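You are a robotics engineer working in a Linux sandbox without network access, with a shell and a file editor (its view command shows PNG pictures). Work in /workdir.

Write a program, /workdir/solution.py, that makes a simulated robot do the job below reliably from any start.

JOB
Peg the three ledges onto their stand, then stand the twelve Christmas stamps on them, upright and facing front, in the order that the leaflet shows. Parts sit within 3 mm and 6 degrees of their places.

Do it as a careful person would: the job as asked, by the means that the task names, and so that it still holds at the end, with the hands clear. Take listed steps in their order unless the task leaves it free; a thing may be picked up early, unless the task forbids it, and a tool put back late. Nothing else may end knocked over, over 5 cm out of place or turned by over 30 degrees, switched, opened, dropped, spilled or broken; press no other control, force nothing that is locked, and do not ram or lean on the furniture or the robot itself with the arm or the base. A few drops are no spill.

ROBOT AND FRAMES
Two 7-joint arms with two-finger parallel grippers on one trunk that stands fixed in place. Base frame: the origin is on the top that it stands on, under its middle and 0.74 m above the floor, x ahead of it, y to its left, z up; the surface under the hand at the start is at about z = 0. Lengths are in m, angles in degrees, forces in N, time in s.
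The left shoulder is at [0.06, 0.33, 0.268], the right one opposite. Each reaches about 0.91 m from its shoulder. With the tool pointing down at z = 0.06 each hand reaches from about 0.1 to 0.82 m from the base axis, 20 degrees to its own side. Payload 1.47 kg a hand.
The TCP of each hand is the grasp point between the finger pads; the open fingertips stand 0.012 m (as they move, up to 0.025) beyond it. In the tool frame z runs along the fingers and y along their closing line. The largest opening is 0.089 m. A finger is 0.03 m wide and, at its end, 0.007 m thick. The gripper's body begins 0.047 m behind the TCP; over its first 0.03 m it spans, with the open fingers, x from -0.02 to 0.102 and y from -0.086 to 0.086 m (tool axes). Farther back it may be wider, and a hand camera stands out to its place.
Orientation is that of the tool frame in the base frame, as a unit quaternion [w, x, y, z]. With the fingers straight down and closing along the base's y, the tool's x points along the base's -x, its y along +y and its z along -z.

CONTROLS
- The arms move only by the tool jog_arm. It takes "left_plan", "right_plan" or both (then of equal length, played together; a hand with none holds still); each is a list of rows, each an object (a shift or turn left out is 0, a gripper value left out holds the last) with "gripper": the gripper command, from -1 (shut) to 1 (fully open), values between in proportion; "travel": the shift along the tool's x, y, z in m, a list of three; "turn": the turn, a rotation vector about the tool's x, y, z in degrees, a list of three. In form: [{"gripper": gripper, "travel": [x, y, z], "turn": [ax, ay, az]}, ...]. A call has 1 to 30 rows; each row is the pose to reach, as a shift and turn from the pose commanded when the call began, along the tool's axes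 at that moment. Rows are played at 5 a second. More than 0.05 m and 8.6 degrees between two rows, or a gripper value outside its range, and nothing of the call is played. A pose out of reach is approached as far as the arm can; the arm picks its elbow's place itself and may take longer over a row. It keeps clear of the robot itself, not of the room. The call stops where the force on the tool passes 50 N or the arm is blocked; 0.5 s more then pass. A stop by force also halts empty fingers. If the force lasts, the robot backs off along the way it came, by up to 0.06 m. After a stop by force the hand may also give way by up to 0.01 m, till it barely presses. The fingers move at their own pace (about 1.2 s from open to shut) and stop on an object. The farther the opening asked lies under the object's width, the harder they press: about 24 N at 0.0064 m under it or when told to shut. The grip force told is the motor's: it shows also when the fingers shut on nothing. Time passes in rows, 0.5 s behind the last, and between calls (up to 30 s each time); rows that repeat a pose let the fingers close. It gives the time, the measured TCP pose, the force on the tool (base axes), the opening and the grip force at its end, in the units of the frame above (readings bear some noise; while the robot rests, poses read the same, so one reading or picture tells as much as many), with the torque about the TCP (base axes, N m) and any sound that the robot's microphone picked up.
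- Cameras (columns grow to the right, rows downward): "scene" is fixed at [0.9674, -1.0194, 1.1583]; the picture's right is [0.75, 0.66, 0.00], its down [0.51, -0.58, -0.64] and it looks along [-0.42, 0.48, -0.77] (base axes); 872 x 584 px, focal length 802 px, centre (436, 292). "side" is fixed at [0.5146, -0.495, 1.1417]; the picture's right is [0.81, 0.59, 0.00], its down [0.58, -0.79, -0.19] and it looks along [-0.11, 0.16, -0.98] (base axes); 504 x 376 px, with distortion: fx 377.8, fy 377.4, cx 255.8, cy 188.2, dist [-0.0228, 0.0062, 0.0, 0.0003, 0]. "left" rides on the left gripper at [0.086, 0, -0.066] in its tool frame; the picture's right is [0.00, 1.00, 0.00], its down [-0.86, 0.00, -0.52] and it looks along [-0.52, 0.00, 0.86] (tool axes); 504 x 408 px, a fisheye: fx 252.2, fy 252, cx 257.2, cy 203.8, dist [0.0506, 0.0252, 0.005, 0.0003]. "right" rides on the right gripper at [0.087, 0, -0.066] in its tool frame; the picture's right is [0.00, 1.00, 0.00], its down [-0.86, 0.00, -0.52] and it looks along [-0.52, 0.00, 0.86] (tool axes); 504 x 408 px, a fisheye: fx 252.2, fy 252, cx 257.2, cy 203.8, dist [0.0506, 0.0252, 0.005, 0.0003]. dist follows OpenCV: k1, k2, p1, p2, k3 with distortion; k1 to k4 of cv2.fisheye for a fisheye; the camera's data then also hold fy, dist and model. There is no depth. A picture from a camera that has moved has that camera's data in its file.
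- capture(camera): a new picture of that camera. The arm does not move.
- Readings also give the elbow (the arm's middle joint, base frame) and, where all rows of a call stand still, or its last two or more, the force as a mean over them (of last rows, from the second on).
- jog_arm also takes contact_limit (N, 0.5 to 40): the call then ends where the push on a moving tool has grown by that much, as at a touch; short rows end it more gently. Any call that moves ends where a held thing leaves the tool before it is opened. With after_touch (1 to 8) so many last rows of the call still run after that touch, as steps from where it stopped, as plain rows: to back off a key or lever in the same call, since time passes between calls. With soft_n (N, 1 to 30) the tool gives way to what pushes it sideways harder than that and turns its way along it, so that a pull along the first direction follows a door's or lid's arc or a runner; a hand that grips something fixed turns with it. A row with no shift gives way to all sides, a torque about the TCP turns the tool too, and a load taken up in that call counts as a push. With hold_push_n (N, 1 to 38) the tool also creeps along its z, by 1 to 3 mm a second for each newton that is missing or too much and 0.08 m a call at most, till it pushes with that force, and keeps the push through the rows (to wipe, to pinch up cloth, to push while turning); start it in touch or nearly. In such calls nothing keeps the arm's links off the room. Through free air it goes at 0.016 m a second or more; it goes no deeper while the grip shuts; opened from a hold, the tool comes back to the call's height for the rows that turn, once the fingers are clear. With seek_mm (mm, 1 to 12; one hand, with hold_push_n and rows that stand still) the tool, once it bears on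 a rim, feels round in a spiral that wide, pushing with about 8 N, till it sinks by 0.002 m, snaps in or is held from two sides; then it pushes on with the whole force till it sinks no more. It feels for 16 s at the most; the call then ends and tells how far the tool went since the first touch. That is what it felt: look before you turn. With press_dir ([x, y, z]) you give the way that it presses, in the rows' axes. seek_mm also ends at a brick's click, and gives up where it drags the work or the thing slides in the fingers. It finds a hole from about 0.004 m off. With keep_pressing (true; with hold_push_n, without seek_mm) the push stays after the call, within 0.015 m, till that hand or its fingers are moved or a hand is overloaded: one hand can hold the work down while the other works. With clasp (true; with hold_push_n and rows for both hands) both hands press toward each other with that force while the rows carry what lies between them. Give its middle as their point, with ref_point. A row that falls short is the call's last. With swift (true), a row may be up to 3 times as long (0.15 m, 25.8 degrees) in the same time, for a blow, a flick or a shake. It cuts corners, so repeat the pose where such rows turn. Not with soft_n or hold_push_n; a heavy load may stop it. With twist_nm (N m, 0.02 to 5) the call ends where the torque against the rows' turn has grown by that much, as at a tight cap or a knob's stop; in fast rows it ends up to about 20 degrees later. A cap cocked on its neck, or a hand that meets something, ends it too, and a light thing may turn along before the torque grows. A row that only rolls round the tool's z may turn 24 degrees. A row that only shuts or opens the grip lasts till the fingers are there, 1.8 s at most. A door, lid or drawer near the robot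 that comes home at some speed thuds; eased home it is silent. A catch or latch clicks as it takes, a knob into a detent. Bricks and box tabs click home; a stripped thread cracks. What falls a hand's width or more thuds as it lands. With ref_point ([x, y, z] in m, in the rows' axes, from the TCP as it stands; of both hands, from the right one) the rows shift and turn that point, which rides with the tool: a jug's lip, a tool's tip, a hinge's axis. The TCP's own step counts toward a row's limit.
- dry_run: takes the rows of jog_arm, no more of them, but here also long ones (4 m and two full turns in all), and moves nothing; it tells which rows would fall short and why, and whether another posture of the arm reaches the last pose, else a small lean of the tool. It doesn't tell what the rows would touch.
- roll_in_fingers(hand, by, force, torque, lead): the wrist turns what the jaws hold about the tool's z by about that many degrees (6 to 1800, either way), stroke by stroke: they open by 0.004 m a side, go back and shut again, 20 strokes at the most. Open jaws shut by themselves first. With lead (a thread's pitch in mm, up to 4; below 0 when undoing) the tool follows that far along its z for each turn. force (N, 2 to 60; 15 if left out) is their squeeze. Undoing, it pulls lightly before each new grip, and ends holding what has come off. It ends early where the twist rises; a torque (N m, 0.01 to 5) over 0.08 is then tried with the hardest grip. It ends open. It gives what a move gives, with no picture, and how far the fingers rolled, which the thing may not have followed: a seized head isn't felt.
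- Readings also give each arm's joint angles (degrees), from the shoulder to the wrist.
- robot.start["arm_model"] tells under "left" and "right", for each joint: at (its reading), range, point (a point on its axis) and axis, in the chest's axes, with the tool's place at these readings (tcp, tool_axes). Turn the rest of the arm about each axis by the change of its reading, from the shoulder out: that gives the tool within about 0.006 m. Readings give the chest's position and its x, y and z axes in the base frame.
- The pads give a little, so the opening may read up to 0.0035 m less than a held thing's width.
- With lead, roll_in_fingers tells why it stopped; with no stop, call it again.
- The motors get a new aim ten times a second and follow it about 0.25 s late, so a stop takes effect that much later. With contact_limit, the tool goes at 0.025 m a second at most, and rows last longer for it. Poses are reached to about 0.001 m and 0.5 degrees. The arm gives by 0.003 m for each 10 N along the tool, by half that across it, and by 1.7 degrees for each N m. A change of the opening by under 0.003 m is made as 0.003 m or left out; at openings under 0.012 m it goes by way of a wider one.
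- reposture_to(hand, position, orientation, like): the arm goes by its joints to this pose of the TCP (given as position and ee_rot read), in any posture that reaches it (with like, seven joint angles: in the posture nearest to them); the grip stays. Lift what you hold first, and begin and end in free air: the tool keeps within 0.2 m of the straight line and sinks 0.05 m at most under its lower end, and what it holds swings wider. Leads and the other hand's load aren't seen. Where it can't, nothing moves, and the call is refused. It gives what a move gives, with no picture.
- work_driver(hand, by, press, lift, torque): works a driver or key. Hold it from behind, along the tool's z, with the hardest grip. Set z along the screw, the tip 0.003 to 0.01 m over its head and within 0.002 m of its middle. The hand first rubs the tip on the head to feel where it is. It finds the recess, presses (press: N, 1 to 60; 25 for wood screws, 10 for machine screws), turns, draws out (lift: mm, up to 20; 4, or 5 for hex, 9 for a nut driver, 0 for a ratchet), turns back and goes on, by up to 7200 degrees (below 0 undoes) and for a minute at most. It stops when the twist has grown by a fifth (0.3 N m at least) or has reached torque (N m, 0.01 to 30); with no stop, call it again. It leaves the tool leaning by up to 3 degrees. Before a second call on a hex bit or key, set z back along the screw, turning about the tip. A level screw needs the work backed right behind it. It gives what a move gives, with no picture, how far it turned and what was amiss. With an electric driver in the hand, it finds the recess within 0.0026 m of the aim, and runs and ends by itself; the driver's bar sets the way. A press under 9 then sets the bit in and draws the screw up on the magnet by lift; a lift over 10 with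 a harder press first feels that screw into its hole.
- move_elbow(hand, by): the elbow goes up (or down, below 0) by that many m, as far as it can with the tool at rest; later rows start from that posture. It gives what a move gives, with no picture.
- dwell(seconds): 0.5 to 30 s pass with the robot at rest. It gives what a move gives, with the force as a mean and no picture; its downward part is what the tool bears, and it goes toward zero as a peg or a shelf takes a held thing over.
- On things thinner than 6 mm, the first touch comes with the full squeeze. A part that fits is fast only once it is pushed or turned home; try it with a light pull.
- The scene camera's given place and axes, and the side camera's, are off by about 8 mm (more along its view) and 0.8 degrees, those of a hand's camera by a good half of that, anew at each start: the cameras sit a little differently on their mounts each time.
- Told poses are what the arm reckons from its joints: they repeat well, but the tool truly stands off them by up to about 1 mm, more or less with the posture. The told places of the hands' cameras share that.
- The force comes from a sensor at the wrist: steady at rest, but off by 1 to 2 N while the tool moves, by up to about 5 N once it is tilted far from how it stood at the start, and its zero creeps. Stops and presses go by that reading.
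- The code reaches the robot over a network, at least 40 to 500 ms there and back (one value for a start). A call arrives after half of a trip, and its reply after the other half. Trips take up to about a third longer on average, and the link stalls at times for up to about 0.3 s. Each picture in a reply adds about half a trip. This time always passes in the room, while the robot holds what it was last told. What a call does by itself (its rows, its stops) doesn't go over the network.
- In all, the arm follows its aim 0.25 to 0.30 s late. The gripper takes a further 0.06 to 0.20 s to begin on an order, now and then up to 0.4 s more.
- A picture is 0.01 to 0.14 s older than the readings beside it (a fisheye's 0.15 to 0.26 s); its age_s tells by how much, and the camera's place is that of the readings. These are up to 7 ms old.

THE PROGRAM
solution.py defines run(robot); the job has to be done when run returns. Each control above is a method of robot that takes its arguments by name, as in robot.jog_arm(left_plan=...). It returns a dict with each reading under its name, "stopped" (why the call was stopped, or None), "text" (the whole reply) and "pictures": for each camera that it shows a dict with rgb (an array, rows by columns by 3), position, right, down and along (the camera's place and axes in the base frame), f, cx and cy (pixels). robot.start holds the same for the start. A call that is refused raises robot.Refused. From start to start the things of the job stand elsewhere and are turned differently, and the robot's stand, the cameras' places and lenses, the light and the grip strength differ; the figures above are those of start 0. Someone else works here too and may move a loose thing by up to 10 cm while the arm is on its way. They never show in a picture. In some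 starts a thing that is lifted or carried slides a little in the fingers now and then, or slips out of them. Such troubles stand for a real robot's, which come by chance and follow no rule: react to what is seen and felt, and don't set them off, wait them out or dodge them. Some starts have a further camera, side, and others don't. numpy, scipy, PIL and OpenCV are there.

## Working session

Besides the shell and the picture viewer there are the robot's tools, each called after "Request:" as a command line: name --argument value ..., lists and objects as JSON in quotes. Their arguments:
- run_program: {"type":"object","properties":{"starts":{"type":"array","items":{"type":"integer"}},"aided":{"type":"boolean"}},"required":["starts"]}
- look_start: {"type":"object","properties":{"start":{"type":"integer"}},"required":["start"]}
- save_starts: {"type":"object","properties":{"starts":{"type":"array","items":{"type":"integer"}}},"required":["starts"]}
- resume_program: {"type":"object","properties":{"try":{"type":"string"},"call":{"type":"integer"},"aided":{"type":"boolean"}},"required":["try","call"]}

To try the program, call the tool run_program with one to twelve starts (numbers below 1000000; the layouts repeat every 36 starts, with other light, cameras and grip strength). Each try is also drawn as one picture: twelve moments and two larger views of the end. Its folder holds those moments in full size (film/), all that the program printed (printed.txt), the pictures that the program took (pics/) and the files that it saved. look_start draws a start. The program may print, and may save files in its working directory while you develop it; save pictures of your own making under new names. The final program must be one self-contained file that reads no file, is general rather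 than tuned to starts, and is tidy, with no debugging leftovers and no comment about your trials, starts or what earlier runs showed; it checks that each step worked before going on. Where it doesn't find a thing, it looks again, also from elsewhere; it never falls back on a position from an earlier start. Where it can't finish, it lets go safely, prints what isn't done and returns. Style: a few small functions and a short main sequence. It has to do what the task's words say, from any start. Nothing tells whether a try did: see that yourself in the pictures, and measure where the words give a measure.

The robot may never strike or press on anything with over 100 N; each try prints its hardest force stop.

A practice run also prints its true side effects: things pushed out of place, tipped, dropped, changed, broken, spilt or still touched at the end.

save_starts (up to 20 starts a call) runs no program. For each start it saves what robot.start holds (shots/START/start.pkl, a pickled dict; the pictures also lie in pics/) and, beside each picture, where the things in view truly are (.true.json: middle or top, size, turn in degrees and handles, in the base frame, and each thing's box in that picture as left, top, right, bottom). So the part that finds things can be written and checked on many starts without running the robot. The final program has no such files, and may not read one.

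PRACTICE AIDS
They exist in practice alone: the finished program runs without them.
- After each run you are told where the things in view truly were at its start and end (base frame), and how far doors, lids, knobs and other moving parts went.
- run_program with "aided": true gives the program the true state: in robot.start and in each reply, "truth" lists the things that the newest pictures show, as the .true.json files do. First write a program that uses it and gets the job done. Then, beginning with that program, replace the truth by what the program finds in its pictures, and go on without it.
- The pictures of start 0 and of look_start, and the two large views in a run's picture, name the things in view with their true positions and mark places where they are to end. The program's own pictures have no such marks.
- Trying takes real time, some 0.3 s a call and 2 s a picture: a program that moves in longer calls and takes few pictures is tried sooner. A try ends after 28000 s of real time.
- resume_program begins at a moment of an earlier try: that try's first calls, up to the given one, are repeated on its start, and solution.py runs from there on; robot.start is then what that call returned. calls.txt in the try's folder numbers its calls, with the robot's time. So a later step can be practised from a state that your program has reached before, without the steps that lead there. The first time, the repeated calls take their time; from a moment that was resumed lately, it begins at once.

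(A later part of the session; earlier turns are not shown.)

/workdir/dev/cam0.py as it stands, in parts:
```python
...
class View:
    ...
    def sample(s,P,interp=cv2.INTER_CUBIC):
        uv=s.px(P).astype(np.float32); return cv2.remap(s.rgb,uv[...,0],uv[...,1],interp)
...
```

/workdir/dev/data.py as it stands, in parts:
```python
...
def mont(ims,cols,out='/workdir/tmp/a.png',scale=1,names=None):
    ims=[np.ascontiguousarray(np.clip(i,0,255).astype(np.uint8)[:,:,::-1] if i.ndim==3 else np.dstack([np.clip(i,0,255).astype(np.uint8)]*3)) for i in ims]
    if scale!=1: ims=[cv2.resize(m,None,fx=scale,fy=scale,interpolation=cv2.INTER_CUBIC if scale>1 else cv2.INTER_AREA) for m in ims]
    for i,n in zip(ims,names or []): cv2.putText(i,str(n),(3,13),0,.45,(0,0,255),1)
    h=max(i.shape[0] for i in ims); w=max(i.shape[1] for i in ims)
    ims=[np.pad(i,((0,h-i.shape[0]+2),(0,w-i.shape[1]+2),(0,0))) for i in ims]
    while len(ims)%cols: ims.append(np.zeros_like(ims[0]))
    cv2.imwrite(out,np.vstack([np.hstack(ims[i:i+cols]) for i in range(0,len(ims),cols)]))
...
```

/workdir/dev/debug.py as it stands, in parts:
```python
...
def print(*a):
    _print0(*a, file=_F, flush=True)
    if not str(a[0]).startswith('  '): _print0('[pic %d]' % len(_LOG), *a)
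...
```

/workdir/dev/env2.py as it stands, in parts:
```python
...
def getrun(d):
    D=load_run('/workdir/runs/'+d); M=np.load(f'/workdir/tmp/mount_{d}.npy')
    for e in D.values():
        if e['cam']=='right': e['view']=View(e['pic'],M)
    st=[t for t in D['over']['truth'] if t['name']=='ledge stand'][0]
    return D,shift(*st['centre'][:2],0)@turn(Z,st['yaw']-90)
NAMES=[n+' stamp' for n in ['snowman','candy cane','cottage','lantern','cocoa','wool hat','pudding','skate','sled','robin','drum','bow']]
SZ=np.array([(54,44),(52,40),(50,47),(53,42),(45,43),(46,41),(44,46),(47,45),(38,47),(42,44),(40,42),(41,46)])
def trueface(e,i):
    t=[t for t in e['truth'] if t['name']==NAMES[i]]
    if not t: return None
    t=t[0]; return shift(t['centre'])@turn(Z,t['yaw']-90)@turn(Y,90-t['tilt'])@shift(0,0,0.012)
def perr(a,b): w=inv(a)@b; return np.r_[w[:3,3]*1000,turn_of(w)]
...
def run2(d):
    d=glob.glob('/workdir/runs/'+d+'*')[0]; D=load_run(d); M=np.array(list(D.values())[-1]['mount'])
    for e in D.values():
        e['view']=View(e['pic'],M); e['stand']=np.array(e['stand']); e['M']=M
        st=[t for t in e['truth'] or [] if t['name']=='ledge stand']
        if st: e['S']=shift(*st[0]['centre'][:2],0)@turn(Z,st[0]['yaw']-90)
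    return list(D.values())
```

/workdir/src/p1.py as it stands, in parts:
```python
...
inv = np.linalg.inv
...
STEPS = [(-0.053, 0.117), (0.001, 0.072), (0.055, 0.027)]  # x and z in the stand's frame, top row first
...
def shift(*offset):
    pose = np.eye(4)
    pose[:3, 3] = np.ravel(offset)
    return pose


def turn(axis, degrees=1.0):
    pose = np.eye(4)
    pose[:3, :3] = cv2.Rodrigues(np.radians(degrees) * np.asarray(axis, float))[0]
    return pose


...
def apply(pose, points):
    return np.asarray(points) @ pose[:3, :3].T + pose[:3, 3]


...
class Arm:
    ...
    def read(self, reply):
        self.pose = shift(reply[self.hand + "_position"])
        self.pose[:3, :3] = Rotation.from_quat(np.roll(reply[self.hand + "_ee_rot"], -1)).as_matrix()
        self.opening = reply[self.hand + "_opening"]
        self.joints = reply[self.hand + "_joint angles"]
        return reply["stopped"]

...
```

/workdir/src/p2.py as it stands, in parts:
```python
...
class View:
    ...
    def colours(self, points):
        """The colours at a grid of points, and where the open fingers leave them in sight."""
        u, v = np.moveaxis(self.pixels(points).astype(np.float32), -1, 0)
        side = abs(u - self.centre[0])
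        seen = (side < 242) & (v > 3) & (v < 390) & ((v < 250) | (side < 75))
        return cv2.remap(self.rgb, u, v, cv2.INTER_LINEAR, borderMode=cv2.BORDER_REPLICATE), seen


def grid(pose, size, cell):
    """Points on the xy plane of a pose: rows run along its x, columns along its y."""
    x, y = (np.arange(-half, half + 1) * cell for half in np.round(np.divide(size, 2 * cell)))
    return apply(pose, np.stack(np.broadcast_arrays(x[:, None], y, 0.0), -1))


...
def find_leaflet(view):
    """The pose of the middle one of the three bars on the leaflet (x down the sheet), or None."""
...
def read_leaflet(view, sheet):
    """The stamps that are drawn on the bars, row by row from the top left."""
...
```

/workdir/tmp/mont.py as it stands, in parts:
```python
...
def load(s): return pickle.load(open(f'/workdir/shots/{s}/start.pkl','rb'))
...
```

```bash
cd /workdir && sed -n 200,400p runs/015_start34/dbg.txt | cut -c1-200 | grep -v "look/travel\|look/go"
```

```text
    search find_stand [ 0.6 -0.6 -0. ] score 0.78
    STAND err [1.5  0.04 0.1 ]
    tip 75.8831 193.65234
    tip 67.77598 169.0332
  (138 t=253 repo stand_stamp/pick_stamp/travel/swing) [350.4 133.2 109.2] F[0.4, -0.3, 0.1] o=0.0889 q[ 70  22   2 118 -64  51 124]  
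  (139 t=255 jog_ stand_stamp/pick_stamp/go) [351.1 131.8  70.1] F[0.3, -0.2, 0.4] o=0.0589 q[ 70  26   1 117 -67  49 129]  
  [pic 035 call 140] stand_stamp/pick_stamp/look
    seek stamp 1 of row 1 like 0.94 [ 0.02 -0.51  0.    0.    0.   -0.26] err [ 1.34 -0.39  0.    0.    0.   -0.09]
  (141 t=256 jog_ stand_stamp/pick_stamp/go) [351.3 132.1  64.7] F[0.3, -0.3, 0.6] o=0.0589 q[ 70  27   1 117 -68  48 130]  
  (142 t=259 jog_ stand_stamp/pick_stamp/take/feel/go) [350.9 131.6  40.3] F[0.2, -0.1, 0.4] o=0.0589 q[ 71  30   0 116 -70  47 133]  
  (143 t=261 jog_ stand_stamp/pick_stamp/take/grip/go) [350.8 131.5  40.2] F[0.3, 0.0, 0.6] o=0.0441 q[ 71  30   0 116 -70  47 133]  
  [pic 036 call 144] stand_stamp/pick_stamp/look
    seek stamp 1 of row 1 like 0.91 [ 0.09 -0.29  0.    0.    0.    0.55] err [ 1.43 -0.68  0.    0.    0.    0.46]
  (145 t=262 jog_ stand_stamp/carry/go) [351.  131.2  90. ] F[0.7, -0.1, -0.1] o=0.0441 q[ 70  24   2 118 -66  50 127]  
  (146 t=264 jog_ stand_stamp/carry/go) [351.2 131.2  90.2] F[0.3, -0.3, -0.5] o=0.0441 q[ 48  22  14 114 -21  42  81]  
  (147 t=267 jog_ stand_stamp/carry/go) [ 408.1 -324.7   99.5] F[0.2, -0.1, -0.2] o=0.0441 q[  5   8  -4 129   1  68   0]  
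  (148 t=270 jog_ stand_stamp/carry/go) [ 262.  -323.8  195.1] F[0.3, -0.4, -0.2] o=0.0441 q[  5 -10  -4 137   0  98   2]  
  [pic 037 call 149] stand_stamp/look
    seek stamp 1 of row 1 like 0.97 [-0.41  0.    0.15  0.   -0.79  0.  ] err [ 1.13 -0.44 -0.06  0.83 -0.78 -0.13]
  (150 t=274 jog_ stand_stamp/carry/go) [ 202.2 -324.2  178.8] F[0.3, -0.3, -0.1] o=0.0441 q[  5 -20  -4 149   0  96   2]  
  [pic 038 call 151] stand_stamp/look
    seek stamp 1 of row 1 like 0.97 [ 0.33  0.   -0.21 -0.    0.71 -0.  ] err [ 1.89 -0.82 -0.24  0.87  1.8  -0.02]
  (152 t=275 jog_ stand_stamp/carry/go) [ 202.2 -324.   175.7] F[0.2, -0.2, -0.1] o=0.0441 q[  7 -20  -6 149   0  96   3]  
  (153 t=277 jog_ stand_stamp/feel/go) [ 201.9 -324.1  164.4] F[0.1, -0.2, 0.7] o=0.0441 q[  7 -19  -6 151   0  93   3] TOUCH 
  (154 t=278 jog_ stand_stamp/let_go/grip/go) [ 201.9 -324.1  164.3] F[0.0, -0.1, 0.0] o=0.0538 q[  7 -19  -6 151   0  93   3]  
  (155 t=280 jog_ stand_stamp/let_go/go) [ 236.5 -324.1  199.9] F[0.1, -0.3, 0.0] o=0.0538 q[  7 -16  -6 141   0  99   2]  
  [pic 039 call 156] stand_stamp/look
    TRUTH snowman stamp [0.185, -0.324, 0.171] -> [0.185, -0.324, 0.156] 90.0 0
    seek stamp 1 of row 1 like 0.90 [ 1.67 -0.09 -0.49 -0.   -5.82  0.  ] err [ 1.56 -0.63 -0.81 -0.1  -5.82  0.01]
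  (157 t=282 jog_ stand_stamp/go) [ 272.9 -323.3  235.3] F[0.2, -0.3, 0.1] o=0.0538 q[  7 -11  -6 130   0 105   2]  
  [pic 040 call 160] stamp_is_on/glance_at_stand/look
    search find_stand [ 1.5  0.  -0. ] score 0.83
    search find_stand [-0.   0.9  0.1] score 0.86
    STAND err [2.99 0.94 0.2 ]
    seek stamp 1 of row 1 like 0.84 [ 1.5   0.81  1.04  0.    0.   -0.  ] err [ 1.38  0.28  0.72 -0.1   0.    0.  ]
  (161 t=290 repo stand_stamp/pick_stamp/travel/swing) [348.7  44.6 110.1] F[0.4, 0.1, 0.5] o=0.0889 q[ 57   5   6 140 -82  38 127]  
  (162 t=292 jog_ stand_stamp/pick_stamp/go) [349.1  44.2  70.7] F[0.2, -0.2, 0.5] o=0.0550 q[ 62  12   1 139 -88  37 136]  
  [pic 041 call 163] stand_stamp/pick_stamp/look
    TRUTH candy cane stamp [0.359, 0.045, 0.023] -> [0.355, 0.135, 0.023] 96.0 90
    seek stamp 2 of row 1 like 0.20 None err 
stand_stamp stamp 2 of row 1: it has moved
  (164 t=294 jog_ back_off/let_go/grip/go) [349.1  44.2  70.7] F[0.2, -0.1, 0.6] o=0.0647 q[ 62  12   1 139 -88  37 136]  
  (165 t=296 jog_ back_off/let_go/go) [349.1  44.2 130.4] F[0.3, 0.1, 0.4] o=0.0647 q[ 61   2   2 140 -78  38 123]  
  [pic 042 call 168] stamp_is_on/glance_at_stand/look
    search find_stand [ 1.5  0.  -0. ] score 0.85
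    search find_stand [0.3 0.6 0.1] score 0.87
    STAND err [3.29 0.64 0.2 ]
    seek stamp 2 of row 1 like 0.11 None err 
  [pic 043 call 171] stand_stamp/hunt/look
  [pic 044 call 174] stand_stamp/hunt/look
    search find_tray [ 0.03 -1.5   1.  ] score 1.20
    seek stamp 2 of row 1 like 0.98 [-1.19 48.22  0.    0.    0.    4.68] err [ 1.43 -0.14  0.    0.    0.   -0.62]
    seek stamp 4 of row 1 like 0.99 [-85.3  -41.08   0.     0.     0.    -0.25] err [ 1.42 -0.32  0.    0.    0.    0.45]
    seek stamp 2 of row 2 like 0.98 [-84.51  45.08   0.     0.     0.     1.57] err [ 1.16 -0.19  0.    0.    0.    0.27]
    seek stamp 4 of row 2 like 0.98 [ 88.63 -43.04   0.     0.     0.     3.92] err [ 1.35 -0.27  0.    0.    0.   -0.38]
    seek stamp 2 of row 3 like 1.00 [89.95 43.02  0.    0.    0.    0.16] err [ 1.63 -0.11  0.    0.    0.   -0.14]
  (175 t=322 repo stand_stamp/pick_stamp/travel/swing) [345.9 134.4 110.1] F[0.2, 0.0, 0.6] o=0.0889 q[ 69  18   0 123 -72  42 122]  
  (176 t=323 jog_ stand_stamp/pick_stamp/go) [345.7 133.8  70.5] F[0.3, 0.1, 0.6] o=0.0550 q[ 69  23   0 123 -78  40 129]  
  [pic 045 call 177] stand_stamp/pick_stamp/look
    seek stamp 2 of row 1 like 0.95 [-0.02 -0.32  0.    0.    0.    0.18] err [ 1.41 -0.46  0.    0.    0.   -0.45]
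  (178 t=324 jog_ stand_stamp/pick_stamp/go) [345.7 134.   65.6] F[0.0, 0.2, 0.6] o=0.0550 q[ 69  24   0 123 -78  40 129]  
  (179 t=327 jog_ stand_stamp/pick_stamp/take/feel/go) [346.  133.6  40.6] F[0.2, 0.1, 0.7] o=0.0550 q[ 70  27  -1 122 -81  39 133]  
  (180 t=329 jog_ stand_stamp/pick_stamp/take/grip/go) [345.9 133.7  40.9] F[0.3, 0.0, 1.0] o=0.0402 q[ 70  27  -1 122 -81  39 133]  
  [pic 046 call 181] stand_stamp/pick_stamp/look
    seek stamp 2 of row 1 like 0.90 [-0.23  0.18  0.    0.    0.   -0.  ] err [ 1.18 -0.28  0.    0.    0.   -0.45]
  (182 t=331 jog_ stand_stamp/carry/go) [345.7 133.6  89.9] F[0.5, 0.3, 0.2] o=0.0402 q[ 68  20   0 123 -75  41 125]  
  (183 t=332 jog_ stand_stamp/carry/go) [345.6 133.8  89.9] F[0.0, 0.2, 0.0] o=0.0402 q[ 47  22  15 115 -22  40  71]  
  (184 t=335 jog_ stand_stamp/carry/go) [ 407.8 -254.1   99.9] F[0.1, 0.0, 0.0] o=0.0402 q[  8   9   1 128   4  68   7]  
  (185 t=338 jog_ stand_stamp/carry/go) [ 262.6 -253.7  195.6] F[-0.2, -0.1, -0.1] o=0.0402 q[  9  -8   2 135   8  98   8]  
  [pic 047 call 186] stand_stamp/look
    seek stamp 2 of row 1 like 0.95 [ 0.28 -0.   -0.84  0.    2.46  0.  ] err [ 1.02  0.25 -1.16  0.66  2.59  0.21]
  (187 t=341 jog_ stand_stamp/carry/go) [ 202.9 -253.9  180.2] F[0.1, -0.1, -0.1] o=0.0402 q[ 10 -21   4 148  10  94   9]  
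  [pic 048 call 188] stand_stamp/look
    seek stamp 2 of row 1 like 0.95 [ 0.1  -0.   -0.1  -0.    0.25  0.  ] err [ 1.14 -0.02 -1.58  0.65  2.59 -0.17]
  (189 t=342 jog_ stand_stamp/carry/go) [ 203.3 -253.8  176.1] F[-0.1, -0.1, -0.1] o=0.0402 q[ 10 -21   4 149  10  93   9]  
  (190 t=344 jog_ stand_stamp/feel/go) [ 203.4 -253.7  167.9] F[-0.3, 0.2, 0.9] o=0.0402 q[ 10 -20   4 150  10  92   9] TOUCH 
  (191 t=345 jog_ stand_stamp/feel/go) [ 203.4 -253.7  167.9] F[0.0, 0.0, 0.6] o=0.0402 q[ 10 -20   4 150  10  92   9] TOUCH 
stand_stamp stamp 2 of row 1: it did not go down into its ledge
  (192 t=346 jog_ back_off/go) [ 202.9 -254.   176.6] F[0.0, 0.0, -0.1] o=0.0402 q[ 10 -21   4 149  10  93   9]  
  (193 t=347 jog_ back_off/go) [ 202.9 -254.   179.6] F[-0.2, 0.0, -0.1] o=0.0402 q[ 10 -21   4 149  10  94   9]  
  (194 t=348 jog_ back_off/go) [ 262.8 -253.7  194.9] F[0.0, 0.0, -0.2] o=0.0402 q[  9  -8   2 135   8  98   8]  
  (195 t=350 jog_ back_off/go) [ 408.4 -253.    99.9] F[-0.2, 0.1, -0.1] o=0.0402 q[  8   9   2 127   4  69   8]  
  (196 t=354 jog_ back_off/go) [345.6 133.8  90. ] F[0.2, -0.3, -0.1] o=0.0402 q[ 45  22  16 115 -22  40  72]  
  (197 t=356 jog_ back_off/go) [346.6 133.8  91.1] F[0.2, 0.0, -0.2] o=0.0402 q[ 68  20   1 123 -76  41 126]  
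  (198 t=361 jog_ back_off/feel/go) [346.  133.8  40.7] F[-0.2, 0.0, 1.1] o=0.0402 q[ 69  27   0 122 -82  40 134]  
  (199 t=362 jog_ back_off/let_go/grip/go) [346.  133.8  40.6] F[0.0, 0.1, 0.8] o=0.0499 q[ 69  27   0 122 -82  40 134]  
  (200 t=364 jog_ back_off/let_go/go) [345.8 133.3 100.4] F[0.0, 0.0, 0.5] o=0.0499 q[ 68  19   2 124 -74  42 124]  
  [pic 049 call 203] stamp_is_on/glance_at_stand/look
    TRUTH candy cane stamp [0.186, -0.254, 0.17] -> [0.355, 0.135, 0.023] 96.0 90
    search find_stand [ 1.5  0.  -0. ] score 0.86
    search find_stand [-0.3  0.6  0.1] score 0.88
    STAND err [2.69 0.64 0.2 ]
    seek stamp 2 of row 1 like 0.11 None err 
  [pic 050 call 206] stand_stamp/hunt/look
    seek stamp 3 of row 2 like 0.95 [   6.52 -260.63    0.      0.      0.      6.48] err [1.76 0.01 0.   0.   0.   0.18]
  [pic 051 call 209] stand_stamp/hunt/look
    search find_tray [ 0.03  1.5  -1.  ] score 1.23
    seek stamp 2 of row 1 like 0.98 [-1.71 46.89  0.    0.    0.    5.53] err [ 1.77  0.02  0.    0.    0.   -0.77]
    seek stamp 4 of row 1 like 0.99 [-84.51 -43.98   0.     0.     0.     0.64] err [ 1.48 -0.23  0.    0.    0.    0.34]
    seek stamp 2 of row 2 like 0.98 [-85.26  42.16   0.     0.     0.     2.82] err [ 1.18 -0.13  0.    0.    0.    0.52]
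    seek stamp 4 of row 2 like 0.98 [ 89.25 -42.83   0.     0.     0.     5.03] err [ 1.25 -0.1   0.    0.    0.   -0.27]
    seek stamp 2 of row 3 like 0.99 [89.02 43.19  0.    0.    0.    1.18] err [ 1.47  0.    0.    0.    0.   -0.12]
  (210 t=392 repo stand_stamp/pick_stamp/travel/swing) [345.8 134.3 110.3] F[0.2, 0.0, 0.7] o=0.0889 q[ 68  18   1 124 -72  42 122]  
  (211 t=394 jog_ stand_stamp/pick_stamp/go) [346.  134.4  70.3] F[0.2, 0.3, 0.7] o=0.0550 q[ 69  23   0 122 -77  41 129]  
  [pic 052 call 212] stand_stamp/pick_stamp/look
    seek stamp 2 of row 1 like 0.96 [-0.2  -0.41  0.    0.    0.    0.12] err [ 1.57 -0.39  0.    0.    0.   -0.65]
  (213 t=395 jog_ stand_stamp/pick_stamp/go) [345.8 134.1  65.2] F[0.3, -0.3, 0.8] o=0.0550 q[ 69  24   0 122 -78  41 130]  
  (214 t=397 jog_ stand_stamp/pick_stamp/take/feel/go) [345.7 133.6  40.5] F[0.3, 0.2, 0.8] o=0.0550 q[ 69  27   0 121 -81  40 133]  
  (215 t=399 jog_ stand_stamp/pick_stamp/take/grip/go) [345.6 133.4  40.4] F[0.2, 0.1, 1.0] o=0.0402 q[ 69  27   0 121 -81  40 134]  
  [pic 053 call 216] stand_stamp/pick_stamp/look
    seek stamp 2 of row 1 like 0.90 [-0.11 -0.22  0.    0.    0.   -0.12] err [ 1.47 -0.58  0.    0.    0.    0.23]
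  (217 t=401 jog_ stand_stamp/carry/go) [345.5 133.6  89.9] F[0.1, 0.0, 0.3] o=0.0402 q[ 68  20   1 123 -75  42 126]  
  (218 t=402 jog_ stand_stamp/carry/go) [345.9 134.   90.9] F[0.2, -0.1, 0.2] o=0.0402 q[ 46  22  15 115 -22  40  71]  
  (219 t=406 jog_ stand_stamp/carry/go) [ 407.6 -252.8   99.6] F[0.0, 0.0, 0.0] o=0.0402 q[  8   9   2 128   4  68   8]  
  (220 t=409 jog_ stand_stamp/carry/go) [ 261.8 -253.2  195.5] F[0.1, -0.1, 0.1] o=0.0402 q[  8  -8   3 135   8  98   9]  
  [pic 054 call 221] stand_stamp/look
    seek stamp 2 of row 1 like 0.94 [-0.11  0.   -1.38 -0.    1.44 -0.  ] err [ 1.33 -0.04 -1.02  0.11  1.69 -0.03]
  (222 t=413 jog_ stand_stamp/carry/go) [ 202.7 -253.8  179.5] F[0.2, 0.0, 0.2] o=0.0402 q[ 10 -20   4 148  10  94  10]  
  [pic 055 call 223] stand_stamp/look
    seek stamp 2 of row 1 like 0.95 [-0.3   0.    0.54 -0.    0.83 -0.  ] err [ 0.62  0.35 -1.24  0.11  2.66 -0.03]
  (224 t=414 jog_ stand_stamp/carry/go) [ 202.3 -253.   175.6] F[0.0, -0.1, 0.2] o=0.0402 q[ 10 -20   4 149  10  94  10]  
  (225 t=416 jog_ stand_stamp/feel/go) [ 202.4 -253.1  165.8] F[-0.1, -0.2, 1.1] o=0.0402 q[ 10 -19   4 150  10  92  10] TOUCH 
  (226 t=418 jog_ stand_stamp/let_go/grip/go) [ 202.5 -253.1  165.7] F[0.0, -0.1, 0.6] o=0.0499 q[ 10 -19   4 150  10  92  10]  
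  (227 t=420 jog_ stand_stamp/let_go/go) [ 236.1 -253.5  202.7] F[0.0, -0.1, 0.3] o=0.0499 q[  9 -16   3 140   9  98  10]  
  [pic 056 call 228] stand_stamp/look
    TRUTH candy cane stamp [0.186, -0.254, 0.169] -> [0.186, -0.253, 0.155] 90.0 0
    seek stamp 2 of row 1 like 0.89 [0.79 0.22 2.71 0.   5.44 0.  ] err [ 0.83 -0.31  1.26 -0.1   5.44 -0.  ]
  (229 t=421 jog_ stand_stamp/go) [ 269.6 -253.5  239.8] F[-0.2, 0.0, 0.4] o=0.0499 q[  8 -12   3 130   8 104  10]  
  [pic 057 call 232] stamp_is_on/glance_at_stand/look
    search find_stand [ 1.5  0.  -0. ] score 0.84
    search find_stand [ 0.   0.6 -0. ] score 0.87
    STAND err [3.   0.64 0.1 ]
    seek stamp 2 of row 1 like 0.94 [ 1.5   0.3   0.67  0.    0.   -0.  ] err [ 1.54 -0.23 -0.77 -0.1   0.    0.  ]
  (233 t=428 repo stand_stamp/pick_stamp/travel/swing) [ 262.6 -565.9  110. ] F[0.3, 0.0, 1.0] o=0.0889 q[ -71  -23    0  168   71   46 -131]  
  (234 t=430 jog_ stand_stamp/pick_stamp/go) [ 262.6 -565.6   69.4] F[0.1, 0.1, 1.0] o=0.0620 q[ -69  -12   -1  167   81   43 -144]  
  [pic 058 call 235] stand_stamp/pick_stamp/look
    seek stamp 3 of row 1 like 0.94 [-0.13 -0.02  0.    0.    0.    0.2 ] err [ 0.59 -0.57  0.    0.    0.   -0.36]
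  (236 t=431 jog_ stand_stamp/pick_stamp/go) [ 262.6 -565.8   64.7] F[0.1, 0.1, 1.0] o=0.0620 q[ -69  -10   -1  166   83   42 -145]  
  (237 t=434 jog_ stand_stamp/pick_stamp/take/feel/go) [ 262.6 -566.3   39.6] F[0.2, 0.1, 1.0] o=0.0620 q[ -68   -3   -2  164   89   42 -153]  
  (238 t=436 jog_ stand_stamp/pick_stamp/take/grip/go) [ 262.5 -566.    39.6] F[0.1, 0.1, 1.2] o=0.0468 q[ -68   -3   -2  164   89   42 -153]  
  [pic 059 call 239] stand_stamp/pick_stamp/look
    seek stamp 3 of row 1 like 0.91 [-0.04 -0.27  0.    0.    0.    0.22] err [ 0.54 -0.84  0.    0.    0.   -0.15]
  (240 t=438 jog_ stand_stamp/carry/go) [ 261.8 -565.8   89.7] F[0.2, 0.1, 0.3] o=0.0468 q[ -69  -17   -2  168   76   44 -137]  
  (241 t=439 jog_ stand_stamp/carry/go) [ 262.1 -566.3   90. ] F[0.1, 0.1, 0.5] o=0.0468 q[-77 -22  27 163  32  34 -79]  
  (242 t=442 jog_ stand_stamp/carry/go) [ 408.6 -181.8  100.8] F[0.3, 0.2, 0.4] o=0.0468 q[-98 -29 111 122  32  77  -6]  
  (243 t=445 jog_ stand_stamp/carry/go) [ 260.9 -182.7  194.9] F[0.0, -0.1, 0.2] o=0.0468 q[-55 -18  72 131  24 101   4]  
  [pic 060 call 244] stand_stamp/look
    seek stamp 3 of row 1 like 0.96 [-0.24  0.   -0.75 -0.   -0.39 -0.  ] err [ 0.95 -0.86 -0.41 -0.06 -0.58  0.13]
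  (245 t=448 jog_ stand_stamp/carry/go) [ 202.  -182.2  178.8] F[0.2, 0.0, 0.3] o=0.0468 q[-43 -31  63 142  31 103  -2]  
  [pic 061 call 246] stand_stamp/look
    seek stamp 3 of row 1 like 0.95 [-0.09 -0.   -0.28  0.    0.45  0.  ] err [ 0.91 -0.39 -0.68 -0.11  0.38  0.02]
  (247 t=449 jog_ stand_stamp/carry/go) [ 202.2 -181.8  174.3] F[-0.6, 0.4, 0.7] o=0.0468 q[-43 -31  63 142  31 102  -2]  
  (248 t=451 jog_ stand_stamp/feel/go) [ 201.7 -182.7  163.8] F[0.1, 0.0, 1.3] o=0.0468 q[-43 -30  64 143  31 100  -2] TOUCH 
  (249 t=453 jog_ stand_stamp/let_go/grip/go) [ 201.7 -182.7  163.8] F[-0.1, 0.0, 0.5] o=0.0569 q[-43 -30  64 143  31 100  -2]  
  (250 t=455 jog_ stand_stamp/let_go/go) [ 237.1 -182.8  199.3] F[-0.3, 0.0, 0.4] o=0.0569 q[-48 -24  65 134  27 104   1]  
  [pic 062 call 251] stand_stamp/look
    TRUTH cottage stamp [0.185, -0.182, 0.169] -> [0.185, -0.183, 0.154] 90.0 0
    seek stamp 3 of row 1 like 0.93 [ 1.16 -0.39  1.15  0.    1.53  0.  ] err [ 1.16  0.08  0.59 -0.1   1.53 -0.  ]
  (252 t=456 jog_ stand_stamp/go) [ 272.7 -181.8  234.6] F[0.0, 0.0, 0.5] o=0.0569 q[-54 -18  69 125  22 108   5]  
  [pic 063 call 255] stamp_is_on/glance_at_stand/look
    search find_stand [ 1.5  0.  -0. ] score 0.84
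    search find_stand [ 0.3  0.6 -0. ] score 0.87
    STAND err [3.3  0.64 0.1 ]
    seek stamp 3 of row 1 like 0.96 [ 1.5   0.43  0.47  0.    0.   -0.  ] err [ 1.5   0.9  -0.09 -0.1   0.    0.  ]
  (256 t=465 repo stand_stamp/pick_stamp/travel/swing) [264.   45.  110.6] F[0.3, 0.0, 0.9] o=0.0889 q[ 74   2   4 143 -68  48 132]  
  (257 t=467 jog_ stand_stamp/pick_stamp/go) [263.9  44.5  70. ] F[0.2, 0.0, 0.9] o=0.0569 q[ 74   9   4 142 -74  46 140]  
  [pic 064 call 258] stand_stamp/pick_stamp/look
    seek stamp 4 of row 1 like 0.96 [-0.46 -0.37  0.    0.    0.   -0.15] err [ 1.03 -0.61  0.    0.    0.    0.19]
  (259 t=468 jog_ stand_stamp/pick_stamp/go) [263.9  44.4  65.3] F[0.2, 0.1, 1.1] o=0.0569 q[ 74  10   4 142 -74  46 140]  
  (260 t=470 jog_ stand_stamp/pick_stamp/take/feel/go) [263.9  44.7  40.5] F[0.3, 0.1, 1.1] o=0.0569 q[ 74  15   4 141 -78  46 145]  
  (261 t=472 jog_ stand_stamp/pick_stamp/take/grip/go) [263.8  44.7  40.6] F[0.3, 0.2, 1.2] o=0.0421 q[ 74  15   4 141 -78  46 145]  
  [pic 065 call 262] stand_stamp/pick_stamp/look
    seek stamp 4 of row 1 like 0.93 [ 0.41  0.31  0.    0.    0.   -0.13] err [ 1.44 -0.29  0.    0.    0.    0.06]
  (263 t=474 jog_ stand_stamp/carry/go) [263.   44.   90.1] F[0.2, 0.0, 0.4] o=0.0421 q[ 73   6   5 143 -71  47 136]  
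  (264 t=476 jog_ stand_stamp/carry/go) [263.7  44.9  90.8] F[0.1, 0.0, 0.0] o=0.0421 q[ 62   3   2 140 -16  34  78]  
  (265 t=477 jog_ stand_stamp/carry/go) [ 407.1 -111.4   99.9] F[-0.2, 0.3, 0.2] o=0.0421 q[ 42  17 -17 118  16  70  16]  
  (266 t=480 jog_ stand_stamp/carry/go) [ 261.8 -111.9  195.5] F[0.1, 0.0, 0.2] o=0.0421 q[ 43   0 -14 126  21  94  23]  
  [pic 066 call 267] stand_stamp/look
    seek stamp 4 of row 1 like 0.97 [ 0.22 -0.   -0.74 -0.    1.44 -0.  ] err [ 1.38  0.11 -0.5  -0.08  1.24  0.07]
  (268 t=484 jog_ stand_stamp/carry/go) [ 202.2 -111.2  179.4] F[0.1, 0.0, 0.1] o=0.0421 q[ 45  -8 -10 138  23  88  27]  
  [pic 067 call 269] stand_stamp/look
    seek stamp 4 of row 1 like 0.97 [-0.17  0.    0.16  0.   -0.3   0.  ] err [ 1.64 -0.22 -0.76 -0.12  0.7  -0.03]
  (270 t=485 jog_ stand_stamp/carry/go) [ 202.2 -111.3  176.2] F[0.1, 0.1, 0.4] o=0.0421 q[ 45  -8 -10 139  23  87  27]  
```

```bash
cd /workdir && ls runs/015_start34 && cat > dev/fin.py <<'EOF'
import sys; exec(open('/workdir/dev/env2.py').read())
def final(d):
    d=glob.glob('/workdir/runs/'+d+'*')[0]; log=json.load(open(d+'/log.json')); T={}; L={}
    for e in log:
        for t in e['truth'] or []:
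            T[t['name']]=t
        ls=[t for t in e['truth'] or [] if t['name']=='stamp ledge']
        if len(ls)==3: L=ls
    st=T['ledge stand']; S=shift(*st['centre'][:2],0)@turn(Z,st['yaw']-90)
    print(st, perr(S,np.array(log[-1]['stand'])))
    for l in L: print('ledge',apply(inv(S),l['centre'])*1000,l['yaw'],l['tilt'])
    for i,n in enumerate(NAMES):
        t=T[n]; print(n.ljust(18),apply(inv(S),t['centre'])*1000-[STEPS[i//4][0]*1000,(i%4-1.5)*71,STEPS[i//4][1]*1000+12+SZ[i][0]/2],t['yaw'],t['tilt'])
final(sys.argv[1])
EOF
python dev/fin.py 015; cat start0/pics/000_scene.true.json 2>/dev/null | head -60; ls start0 start0/pics
```

```text
calls.txt
dbg.txt
film
film.png
log.json
pics
printed.txt
solution.py
{'name': 'ledge stand', 'centre': [0.236, -0.218, 0.07], 'size': [0.324, 0.158, 0.125], 'yaw': 90.0, 'tilt': 0, 'foot_top_z': [0.007, 0.132]} [1.5  0.04 0.   0.   0.   0.1 ]
ledge [-52.   0. 125.] 90.0 0
ledge [ 2.  0. 80.] 90.0 0
ledge [56.  0. 35.] 90.0 0
snowman stamp      [2.  0.5 0. ] 90.0 0
candy cane stamp   [3.  0.5 0. ] 90.0 0
cottage stamp      [2.  0.5 0. ] 90.0 0
lantern stamp      [2.  0.5 0.5] 90.0 0
cocoa stamp        [3.  0.5 0.5] 90.0 0
wool hat stamp     [2.  0.5 0. ] 90.0 0
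pudding stamp      [2.  0.5 0. ] 90.0 0
skate stamp        [2.  0.5 0.5] 90.0 0
sled stamp         [1.  0.5 0. ] 90.0 0
robin stamp        [3.  0.5 0. ] 90.0 0
drum stamp         [ 2.  -0.5  0. ] 90.0 0
bow stamp          [2.  0.5 0.5] 90.0 0
start0:
pics

start0/pics:
000_left.json
000_left.png
000_right.json
000_right.png
000_scene.json
000_scene.png
000_side.json
000_side.png
```

```bash
cd /workdir && python dev/data.py runs/015_start34 3 1.3 036 037 038 039 040 123
```

```text
(no output)
```

View /workdir/tmp/a.png

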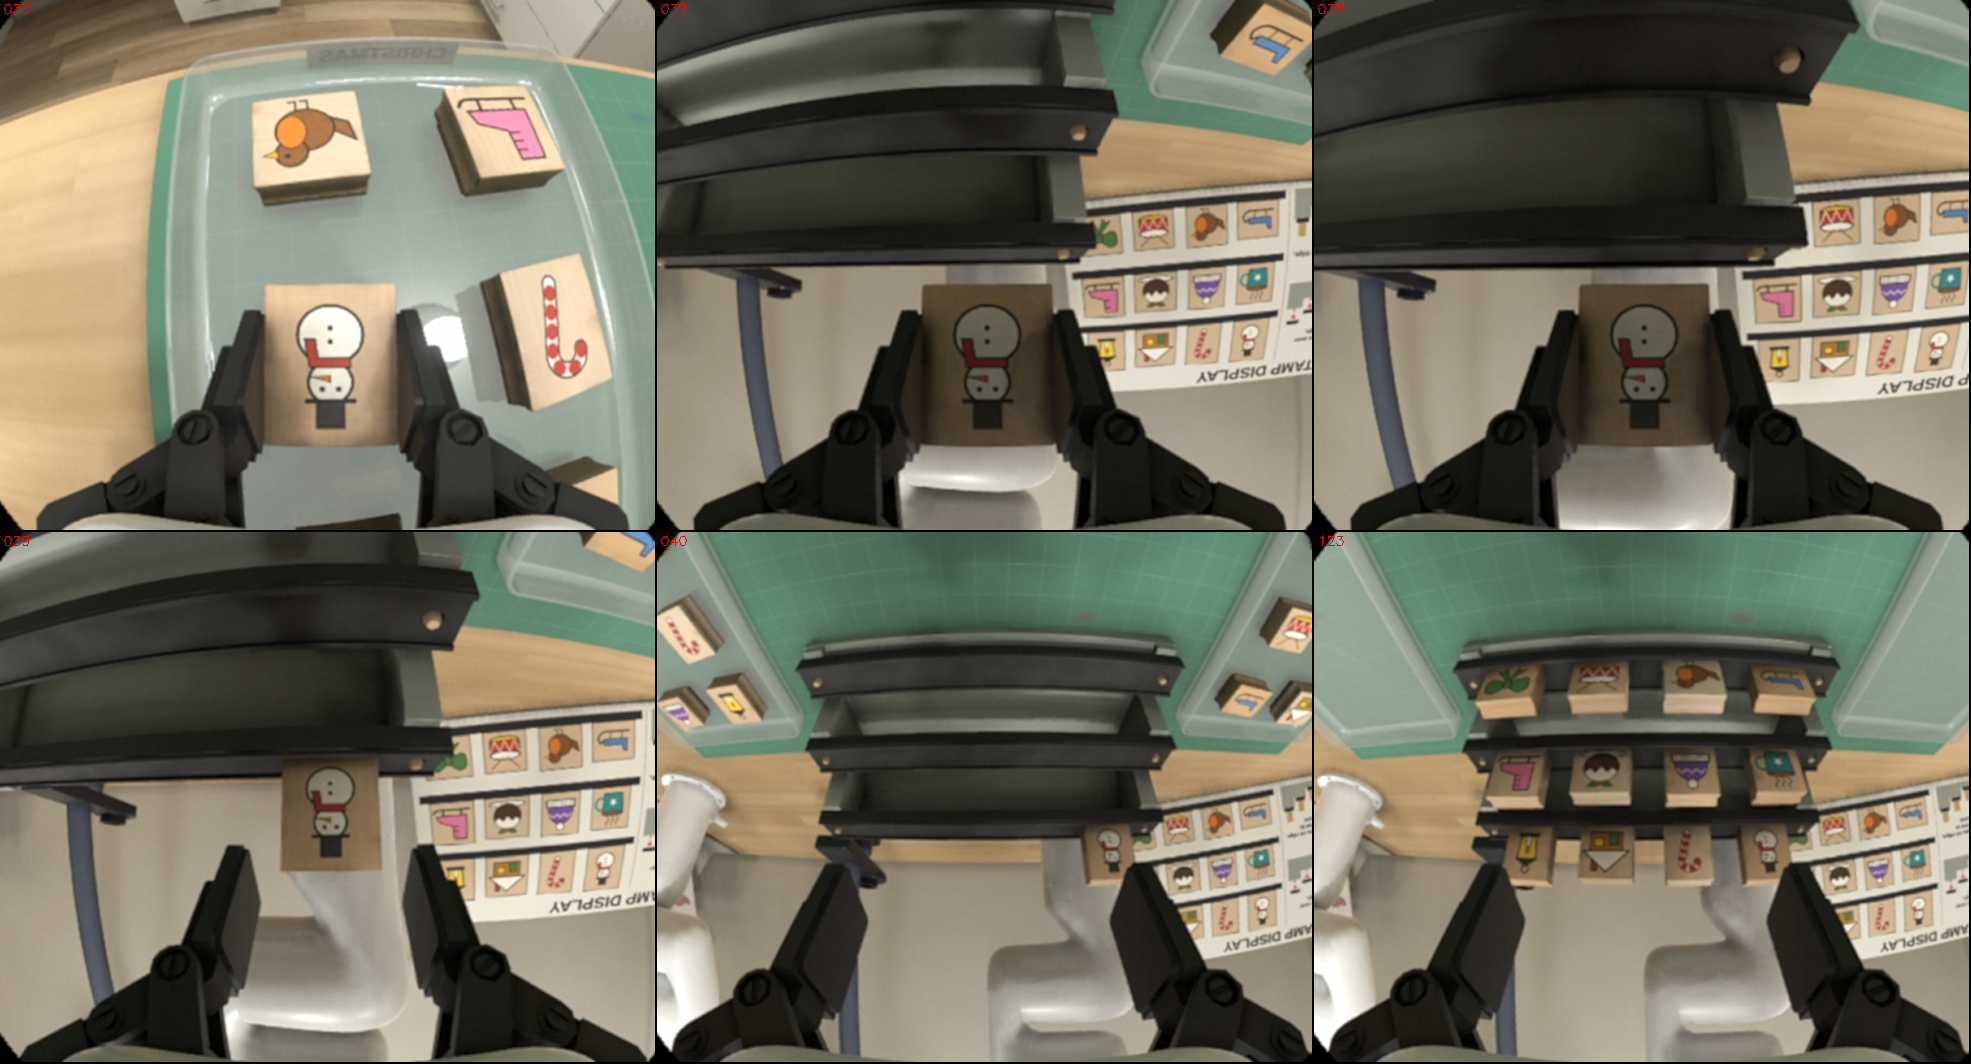

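View /workdir/start0/pics/000_scene.png

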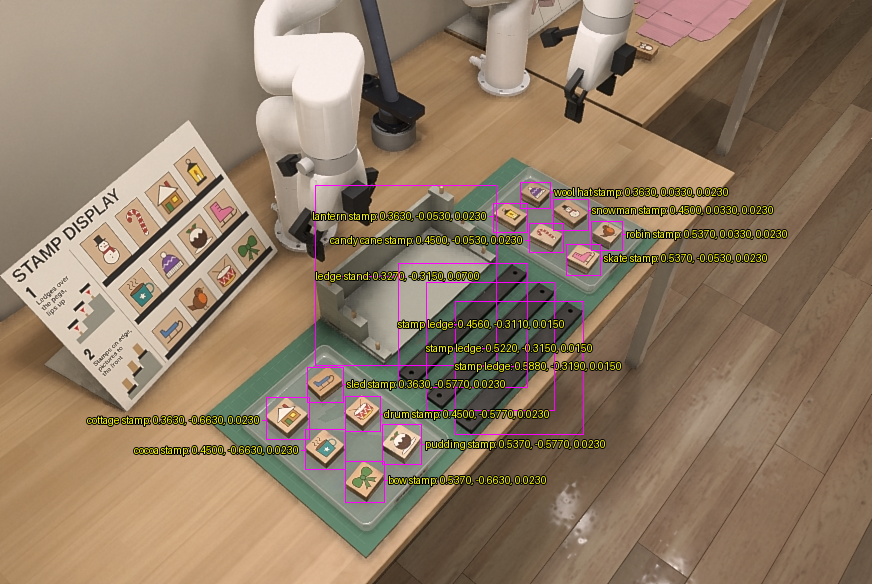

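```bash
cd /workdir && ls; ls shots | head -50; cat shots/0/pics/000_scene.true.json | python -c "
import json,sys
d=json.load(sys.stdin)
for t in (d if isinstance(d,list) else d.get('things',d)): print(t)
" | cut -c1-260
```

```text
build.sh
dev
pics
runs
shots
solution.py
src
start0
tmp
0
1
10
11
12
13
14
15
16
17
18
19
2
20
21
22
23
24
25
26
27
28
29
3
30
31
32
33
34
35
36
37
38
39
4
5
6
7
8
9
{'name': 'ledge stand', 'centre': [0.327, -0.315, 0.07], 'size': [0.324, 0.158, 0.125], 'yaw': 90.0, 'tilt': 0, 'foot_top_z': [0.007, 0.132], 'box': [315, 185, 496, 365]}
{'name': 'stamp ledge', 'centre': [0.588, -0.319, 0.015], 'size': [0.328, 0.036, 0.015], 'yaw': 90.0, 'tilt': 0, 'foot_top_z': [0.007, 0.022], 'box': [455, 301, 583, 434]}
{'name': 'stamp ledge', 'centre': [0.522, -0.315, 0.015], 'size': [0.328, 0.036, 0.015], 'yaw': 90.0, 'tilt': 0, 'foot_top_z': [0.007, 0.022], 'box': [426, 282, 554, 410]}
{'name': 'stamp ledge', 'centre': [0.456, -0.311, 0.015], 'size': [0.328, 0.036, 0.015], 'yaw': 90.0, 'tilt': 0, 'foot_top_z': [0.007, 0.022], 'box': [398, 263, 527, 387]}
{'name': 'sled stamp', 'centre': [0.363, -0.577, 0.023], 'size': [0.047, 0.024, 0.038], 'yaw': 84.0, 'tilt': 90, 'foot_top_z': [0.011, 0.035], 'box': [307, 367, 343, 402]}
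{'name': 'robin stamp', 'centre': [0.537, 0.033, 0.023], 'size': [0.044, 0.024, 0.042], 'yaw': 91.0, 'tilt': 90, 'foot_top_z': [0.011, 0.035], 'box': [591, 221, 622, 250]}
{'name': 'drum stamp', 'centre': [0.45, -0.577, 0.023], 'size': [0.042, 0.024, 0.04], 'yaw': 91.0, 'tilt': 90, 'foot_top_z': [0.011, 0.035], 'box': [345, 396, 380, 431]}
{'name': 'bow stamp', 'centre': [0.537, -0.663, 0.023], 'size': [0.046, 0.024, 0.041], 'yaw': 96.0, 'tilt': 90, 'foot_top_z': [0.011, 0.035], 'box': [345, 461, 384, 502]}
{'name': 'cocoa stamp', 'centre': [0.45, -0.663, 0.023], 'size': [0.043, 0.024, 0.045], 'yaw': 91.0, 'tilt': 90, 'foot_top_z': [0.011, 0.035], 'box': [305, 429, 345, 469]}
{'name': 'wool hat stamp', 'centre': [0.363, 0.033, 0.023], 'size': [0.041, 0.024, 0.046], 'yaw': 92.0, 'tilt': 90, 'foot_top_z': [0.011, 0.035], 'box': [520, 182, 550, 208]}
{'name': 'pudding stamp', 'centre': [0.537, -0.577, 0.023], 'size': [0.046, 0.024, 0.044], 'yaw': 96.0, 'tilt': 90, 'foot_top_z': [0.011, 0.035], 'box': [382, 424, 421, 464]}
{'name': 'skate stamp', 'centre': [0.537, -0.053, 0.023], 'size': [0.045, 0.024, 0.047], 'yaw': 95.0, 'tilt': 90, 'foot_top_z': [0.011, 0.035], 'box': [566, 244, 600, 275]}
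{'name': 'snowman stamp', 'centre': [0.45, 0.033, 0.023], 'size': [0.044, 0.024, 0.054], 'yaw': 84.0, 'tilt': 90, 'foot_top_z': [0.011, 0.035], 'box': [553, 199, 588, 230]}
{'name': 'candy cane stamp', 'centre': [0.45, -0.053, 0.023], 'size': [0.04, 0.024, 0.052], 'yaw': 96.0, 'tilt': 90, 'foot_top_z': [0.011, 0.035], 'box': [529, 223, 563, 252]}
{'name': 'cottage stamp', 'centre': [0.363, -0.663, 0.023], 'size': [0.047, 0.024, 0.05], 'yaw': 91.0, 'tilt': 90, 'foot_top_z': [0.011, 0.035], 'box': [266, 397, 309, 439]}
{'name': 'lantern stamp', 'centre': [0.363, -0.053, 0.023], 'size': [0.042, 0.024, 0.053], 'yaw': 90.0, 'tilt': 90, 'foot_top_z': [0.011, 0.035], 'box': [493, 203, 527, 232]}
```

```bash
cd /workdir && cat > tmp/b1.py <<'EOF'
exec(open('/workdir/dev/env2.py').read())
for d in ('009_start15','009_start21','009_start34'):
    D,S=getrun(d); print(d,list(D))
E=run2('015')
v=E[8]['view']; sh=find_leaflet(v); st=read_leaflet(v,sh)
print(np.array([s.size*1000 for s in st])-SZ)
ims=[]
for i,s in enumerate(st):
    ims.append(s.sample[0].colours(grid(s.sample[1],(0.066,0.06),0.0003))[0])
for i,s in enumerate(st):
    e=E[3] if trueface(E[3],i) is not None and trueface(E[3],i)[1,3]>-0.2 else E[7]
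    ims.append(e['view'].colours(grid(trueface(e,i),(0.066,0.06),0.0003))[0])
for k,im in enumerate(ims):
    h,w=SZ[k%12]/0.3/2; c=np.array(im.shape[:2])//2
    cv2.rectangle(im,(int(c[1]-w),int(c[0]-h)),(int(c[1]+w),int(c[0]+h)),(255,0,0),1)
mont(ims[:6]+ims[12:18]+ims[6:12]+ims[18:],6,scale=1.2)
EOF
python tmp/b1.py
```

```text
009_start15 ['over', 'v0', 'v1', 'v2', 'v3', 'v4', 'v5', 'v6', 'v7', 'v8', 'v9', 'v10', 'v11', 'L2_view', 'L20_a', 'L20_a2', 'L20_b', 'L20_c', 'L20_d', 'L20_e', 'L20_f', 'L1_view', 'L10_a', 'L10_a2', 'L10_b', 'L10_c', 'L10_d', 'L10_e', 'L10_f', 'L0_view', 'L00_a', 'L00_a2', 'L00_b', 'L00_c', 'L00_d', 'L00_e', 'L00_f', 'S000_a', 'S000_b', 'S000_c', 'S000_d', 'S000_e', 'S010_a', 'S010_b', 'S010_c', 'S010_d', 'S010_e', 'S020_a', 'S020_b', 'S020_c', 'S020_d', 'S020_e', 'S030_a', 'S030_b', 'S030_c', 'S030_d', 'S030_e', 'S100_a', 'S100_b', 'S100_c', 'S100_d', 'S100_e', 'S110_a', 'S110_b', 'S110_c', 'S110_d', 'S110_e', 'S120_a', 'S120_b', 'S120_c', 'S120_d', 'S120_e', 'S130_a', 'S130_b', 'S130_c', 'S130_d', 'S130_e', 'S200_a', 'S200_b', 'S200_c', 'S200_d', 'S200_e', 'S210_a', 'S210_b', 'S210_c', 'S210_d', 'S210_e', 'S220_a', 'S220_b', 'S220_c', 'S220_d', 'S220_e', 'S230_a', 'S230_b', 'S230_c', 'S230_d', 'S230_e', 'end']
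009_start21 ['over', 'v0', 'v1', 'v2', 'v3', 'v4', 'v5', 'v6', 'v7', 'v8', 'v9', 'v10', 'v11', 'L2_view', 'L20_a', 'L20_a2', 'x', 'L21_a', 'L21_a2', 'L21_b', 'L21_c', 'L21_d', 'L21_e', 'L21_f', 'L1_view', 'L10_a', 'L10_a2', 'L10_b', 'L10_c', 'L10_d', 'L10_e', 'L10_f', 'L0_view', 'L00_a', 'L00_a2', 'L00_b', 'L00_c', 'L00_d', 'drop', 'drop2', 'L01_a', 'L01_a2', 'L01_b', 'L01_c', 'L01_d', 'L01_e', 'L01_f', 'S000_a', 'S000_b', 'S000_c', 'S000_d', 'S000_e', 'S010_a', 'S010_b', 'S010_c', 'S010_d', 'S010_e', 'S020_a', 'S020_b', 'S020_c', 'S020_d', 'S020_e', 'S030_a', 'S030_b', 'S030_c', 'S030_d', 'S030_e', 'S100_a', 'S100_b', 'S100_c', 'S100_d', 'S100_e', 'S110_a', 'S110_b', 'S110_c', 'S110_d', 'S110_e', 'S120_a', 'S120_b', 'S120_c', 'S120_d', 'S120_e', 'S130_a', 'S130_b', 'S130_c', 'S130_d', 'S130_e', 'S200_a', 'S200_b', 'S200_c', 'S200_d', 'S200_e', 'S210_a', 'S210_b', 'S210_c', 'S210_d', 'S210_e', 'S220_a', 'S220_b', 'S220_c', 'S220_d', 'S220_e', 'S230_a', 'S230_b', 'S230_c', 'S230_d', 'S230_e', 'end']
009_start34 ['over', 'v0', 'v1', 'v2', 'v3', 'v4', 'v5', 'v6', 'v7', 'v8', 'v9', 'v10', 'v11', 'L2_view', 'L20_a', 'L20_a2', 'L20_b', 'L20_c', 'L20_d', 'L20_e', 'L20_f', 'L1_view', 'L10_a', 'L10_a2', 'L10_b', 'L10_c', 'L10_d', 'L10_e', 'L10_f', 'L0_view', 'L00_a', 'L00_a2', 'L00_b', 'L00_c', 'L00_d', 'L00_e', 'L00_f', 'S000_a', 'S001_a', 'S001_b', 'S001_c', 'drop', 'drop2', 'S020_a', 'S020_b', 'S020_c', 'S020_d', 'S020_e', 'S100_a', 'S100_b', 'S100_c', 'S100_d', 'S100_e', 'S120_a', 'S120_b', 'S120_c', 'S120_d', 'S120_e', 'S220_a', 'S220_b', 'S220_c', 'S220_d', 'S220_e', 'S230_a', 'S230_b', 'S230_c', 'S230_d', 'S230_e', 'end']
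[[ 0.23 -1.31]
 [-0.08 -1.15]
 [ 0.   -0.85]
 [ 0.85 -0.85]
 [ 0.38 -1.08]
 [ 0.15 -1.  ]
 [ 1.   -0.62]
 [ 1.08 -0.77]
 [ 0.85 -0.85]
 [ 0.69 -0.92]
 [ 1.15 -0.46]
 [ 0.92 -0.62]]
```

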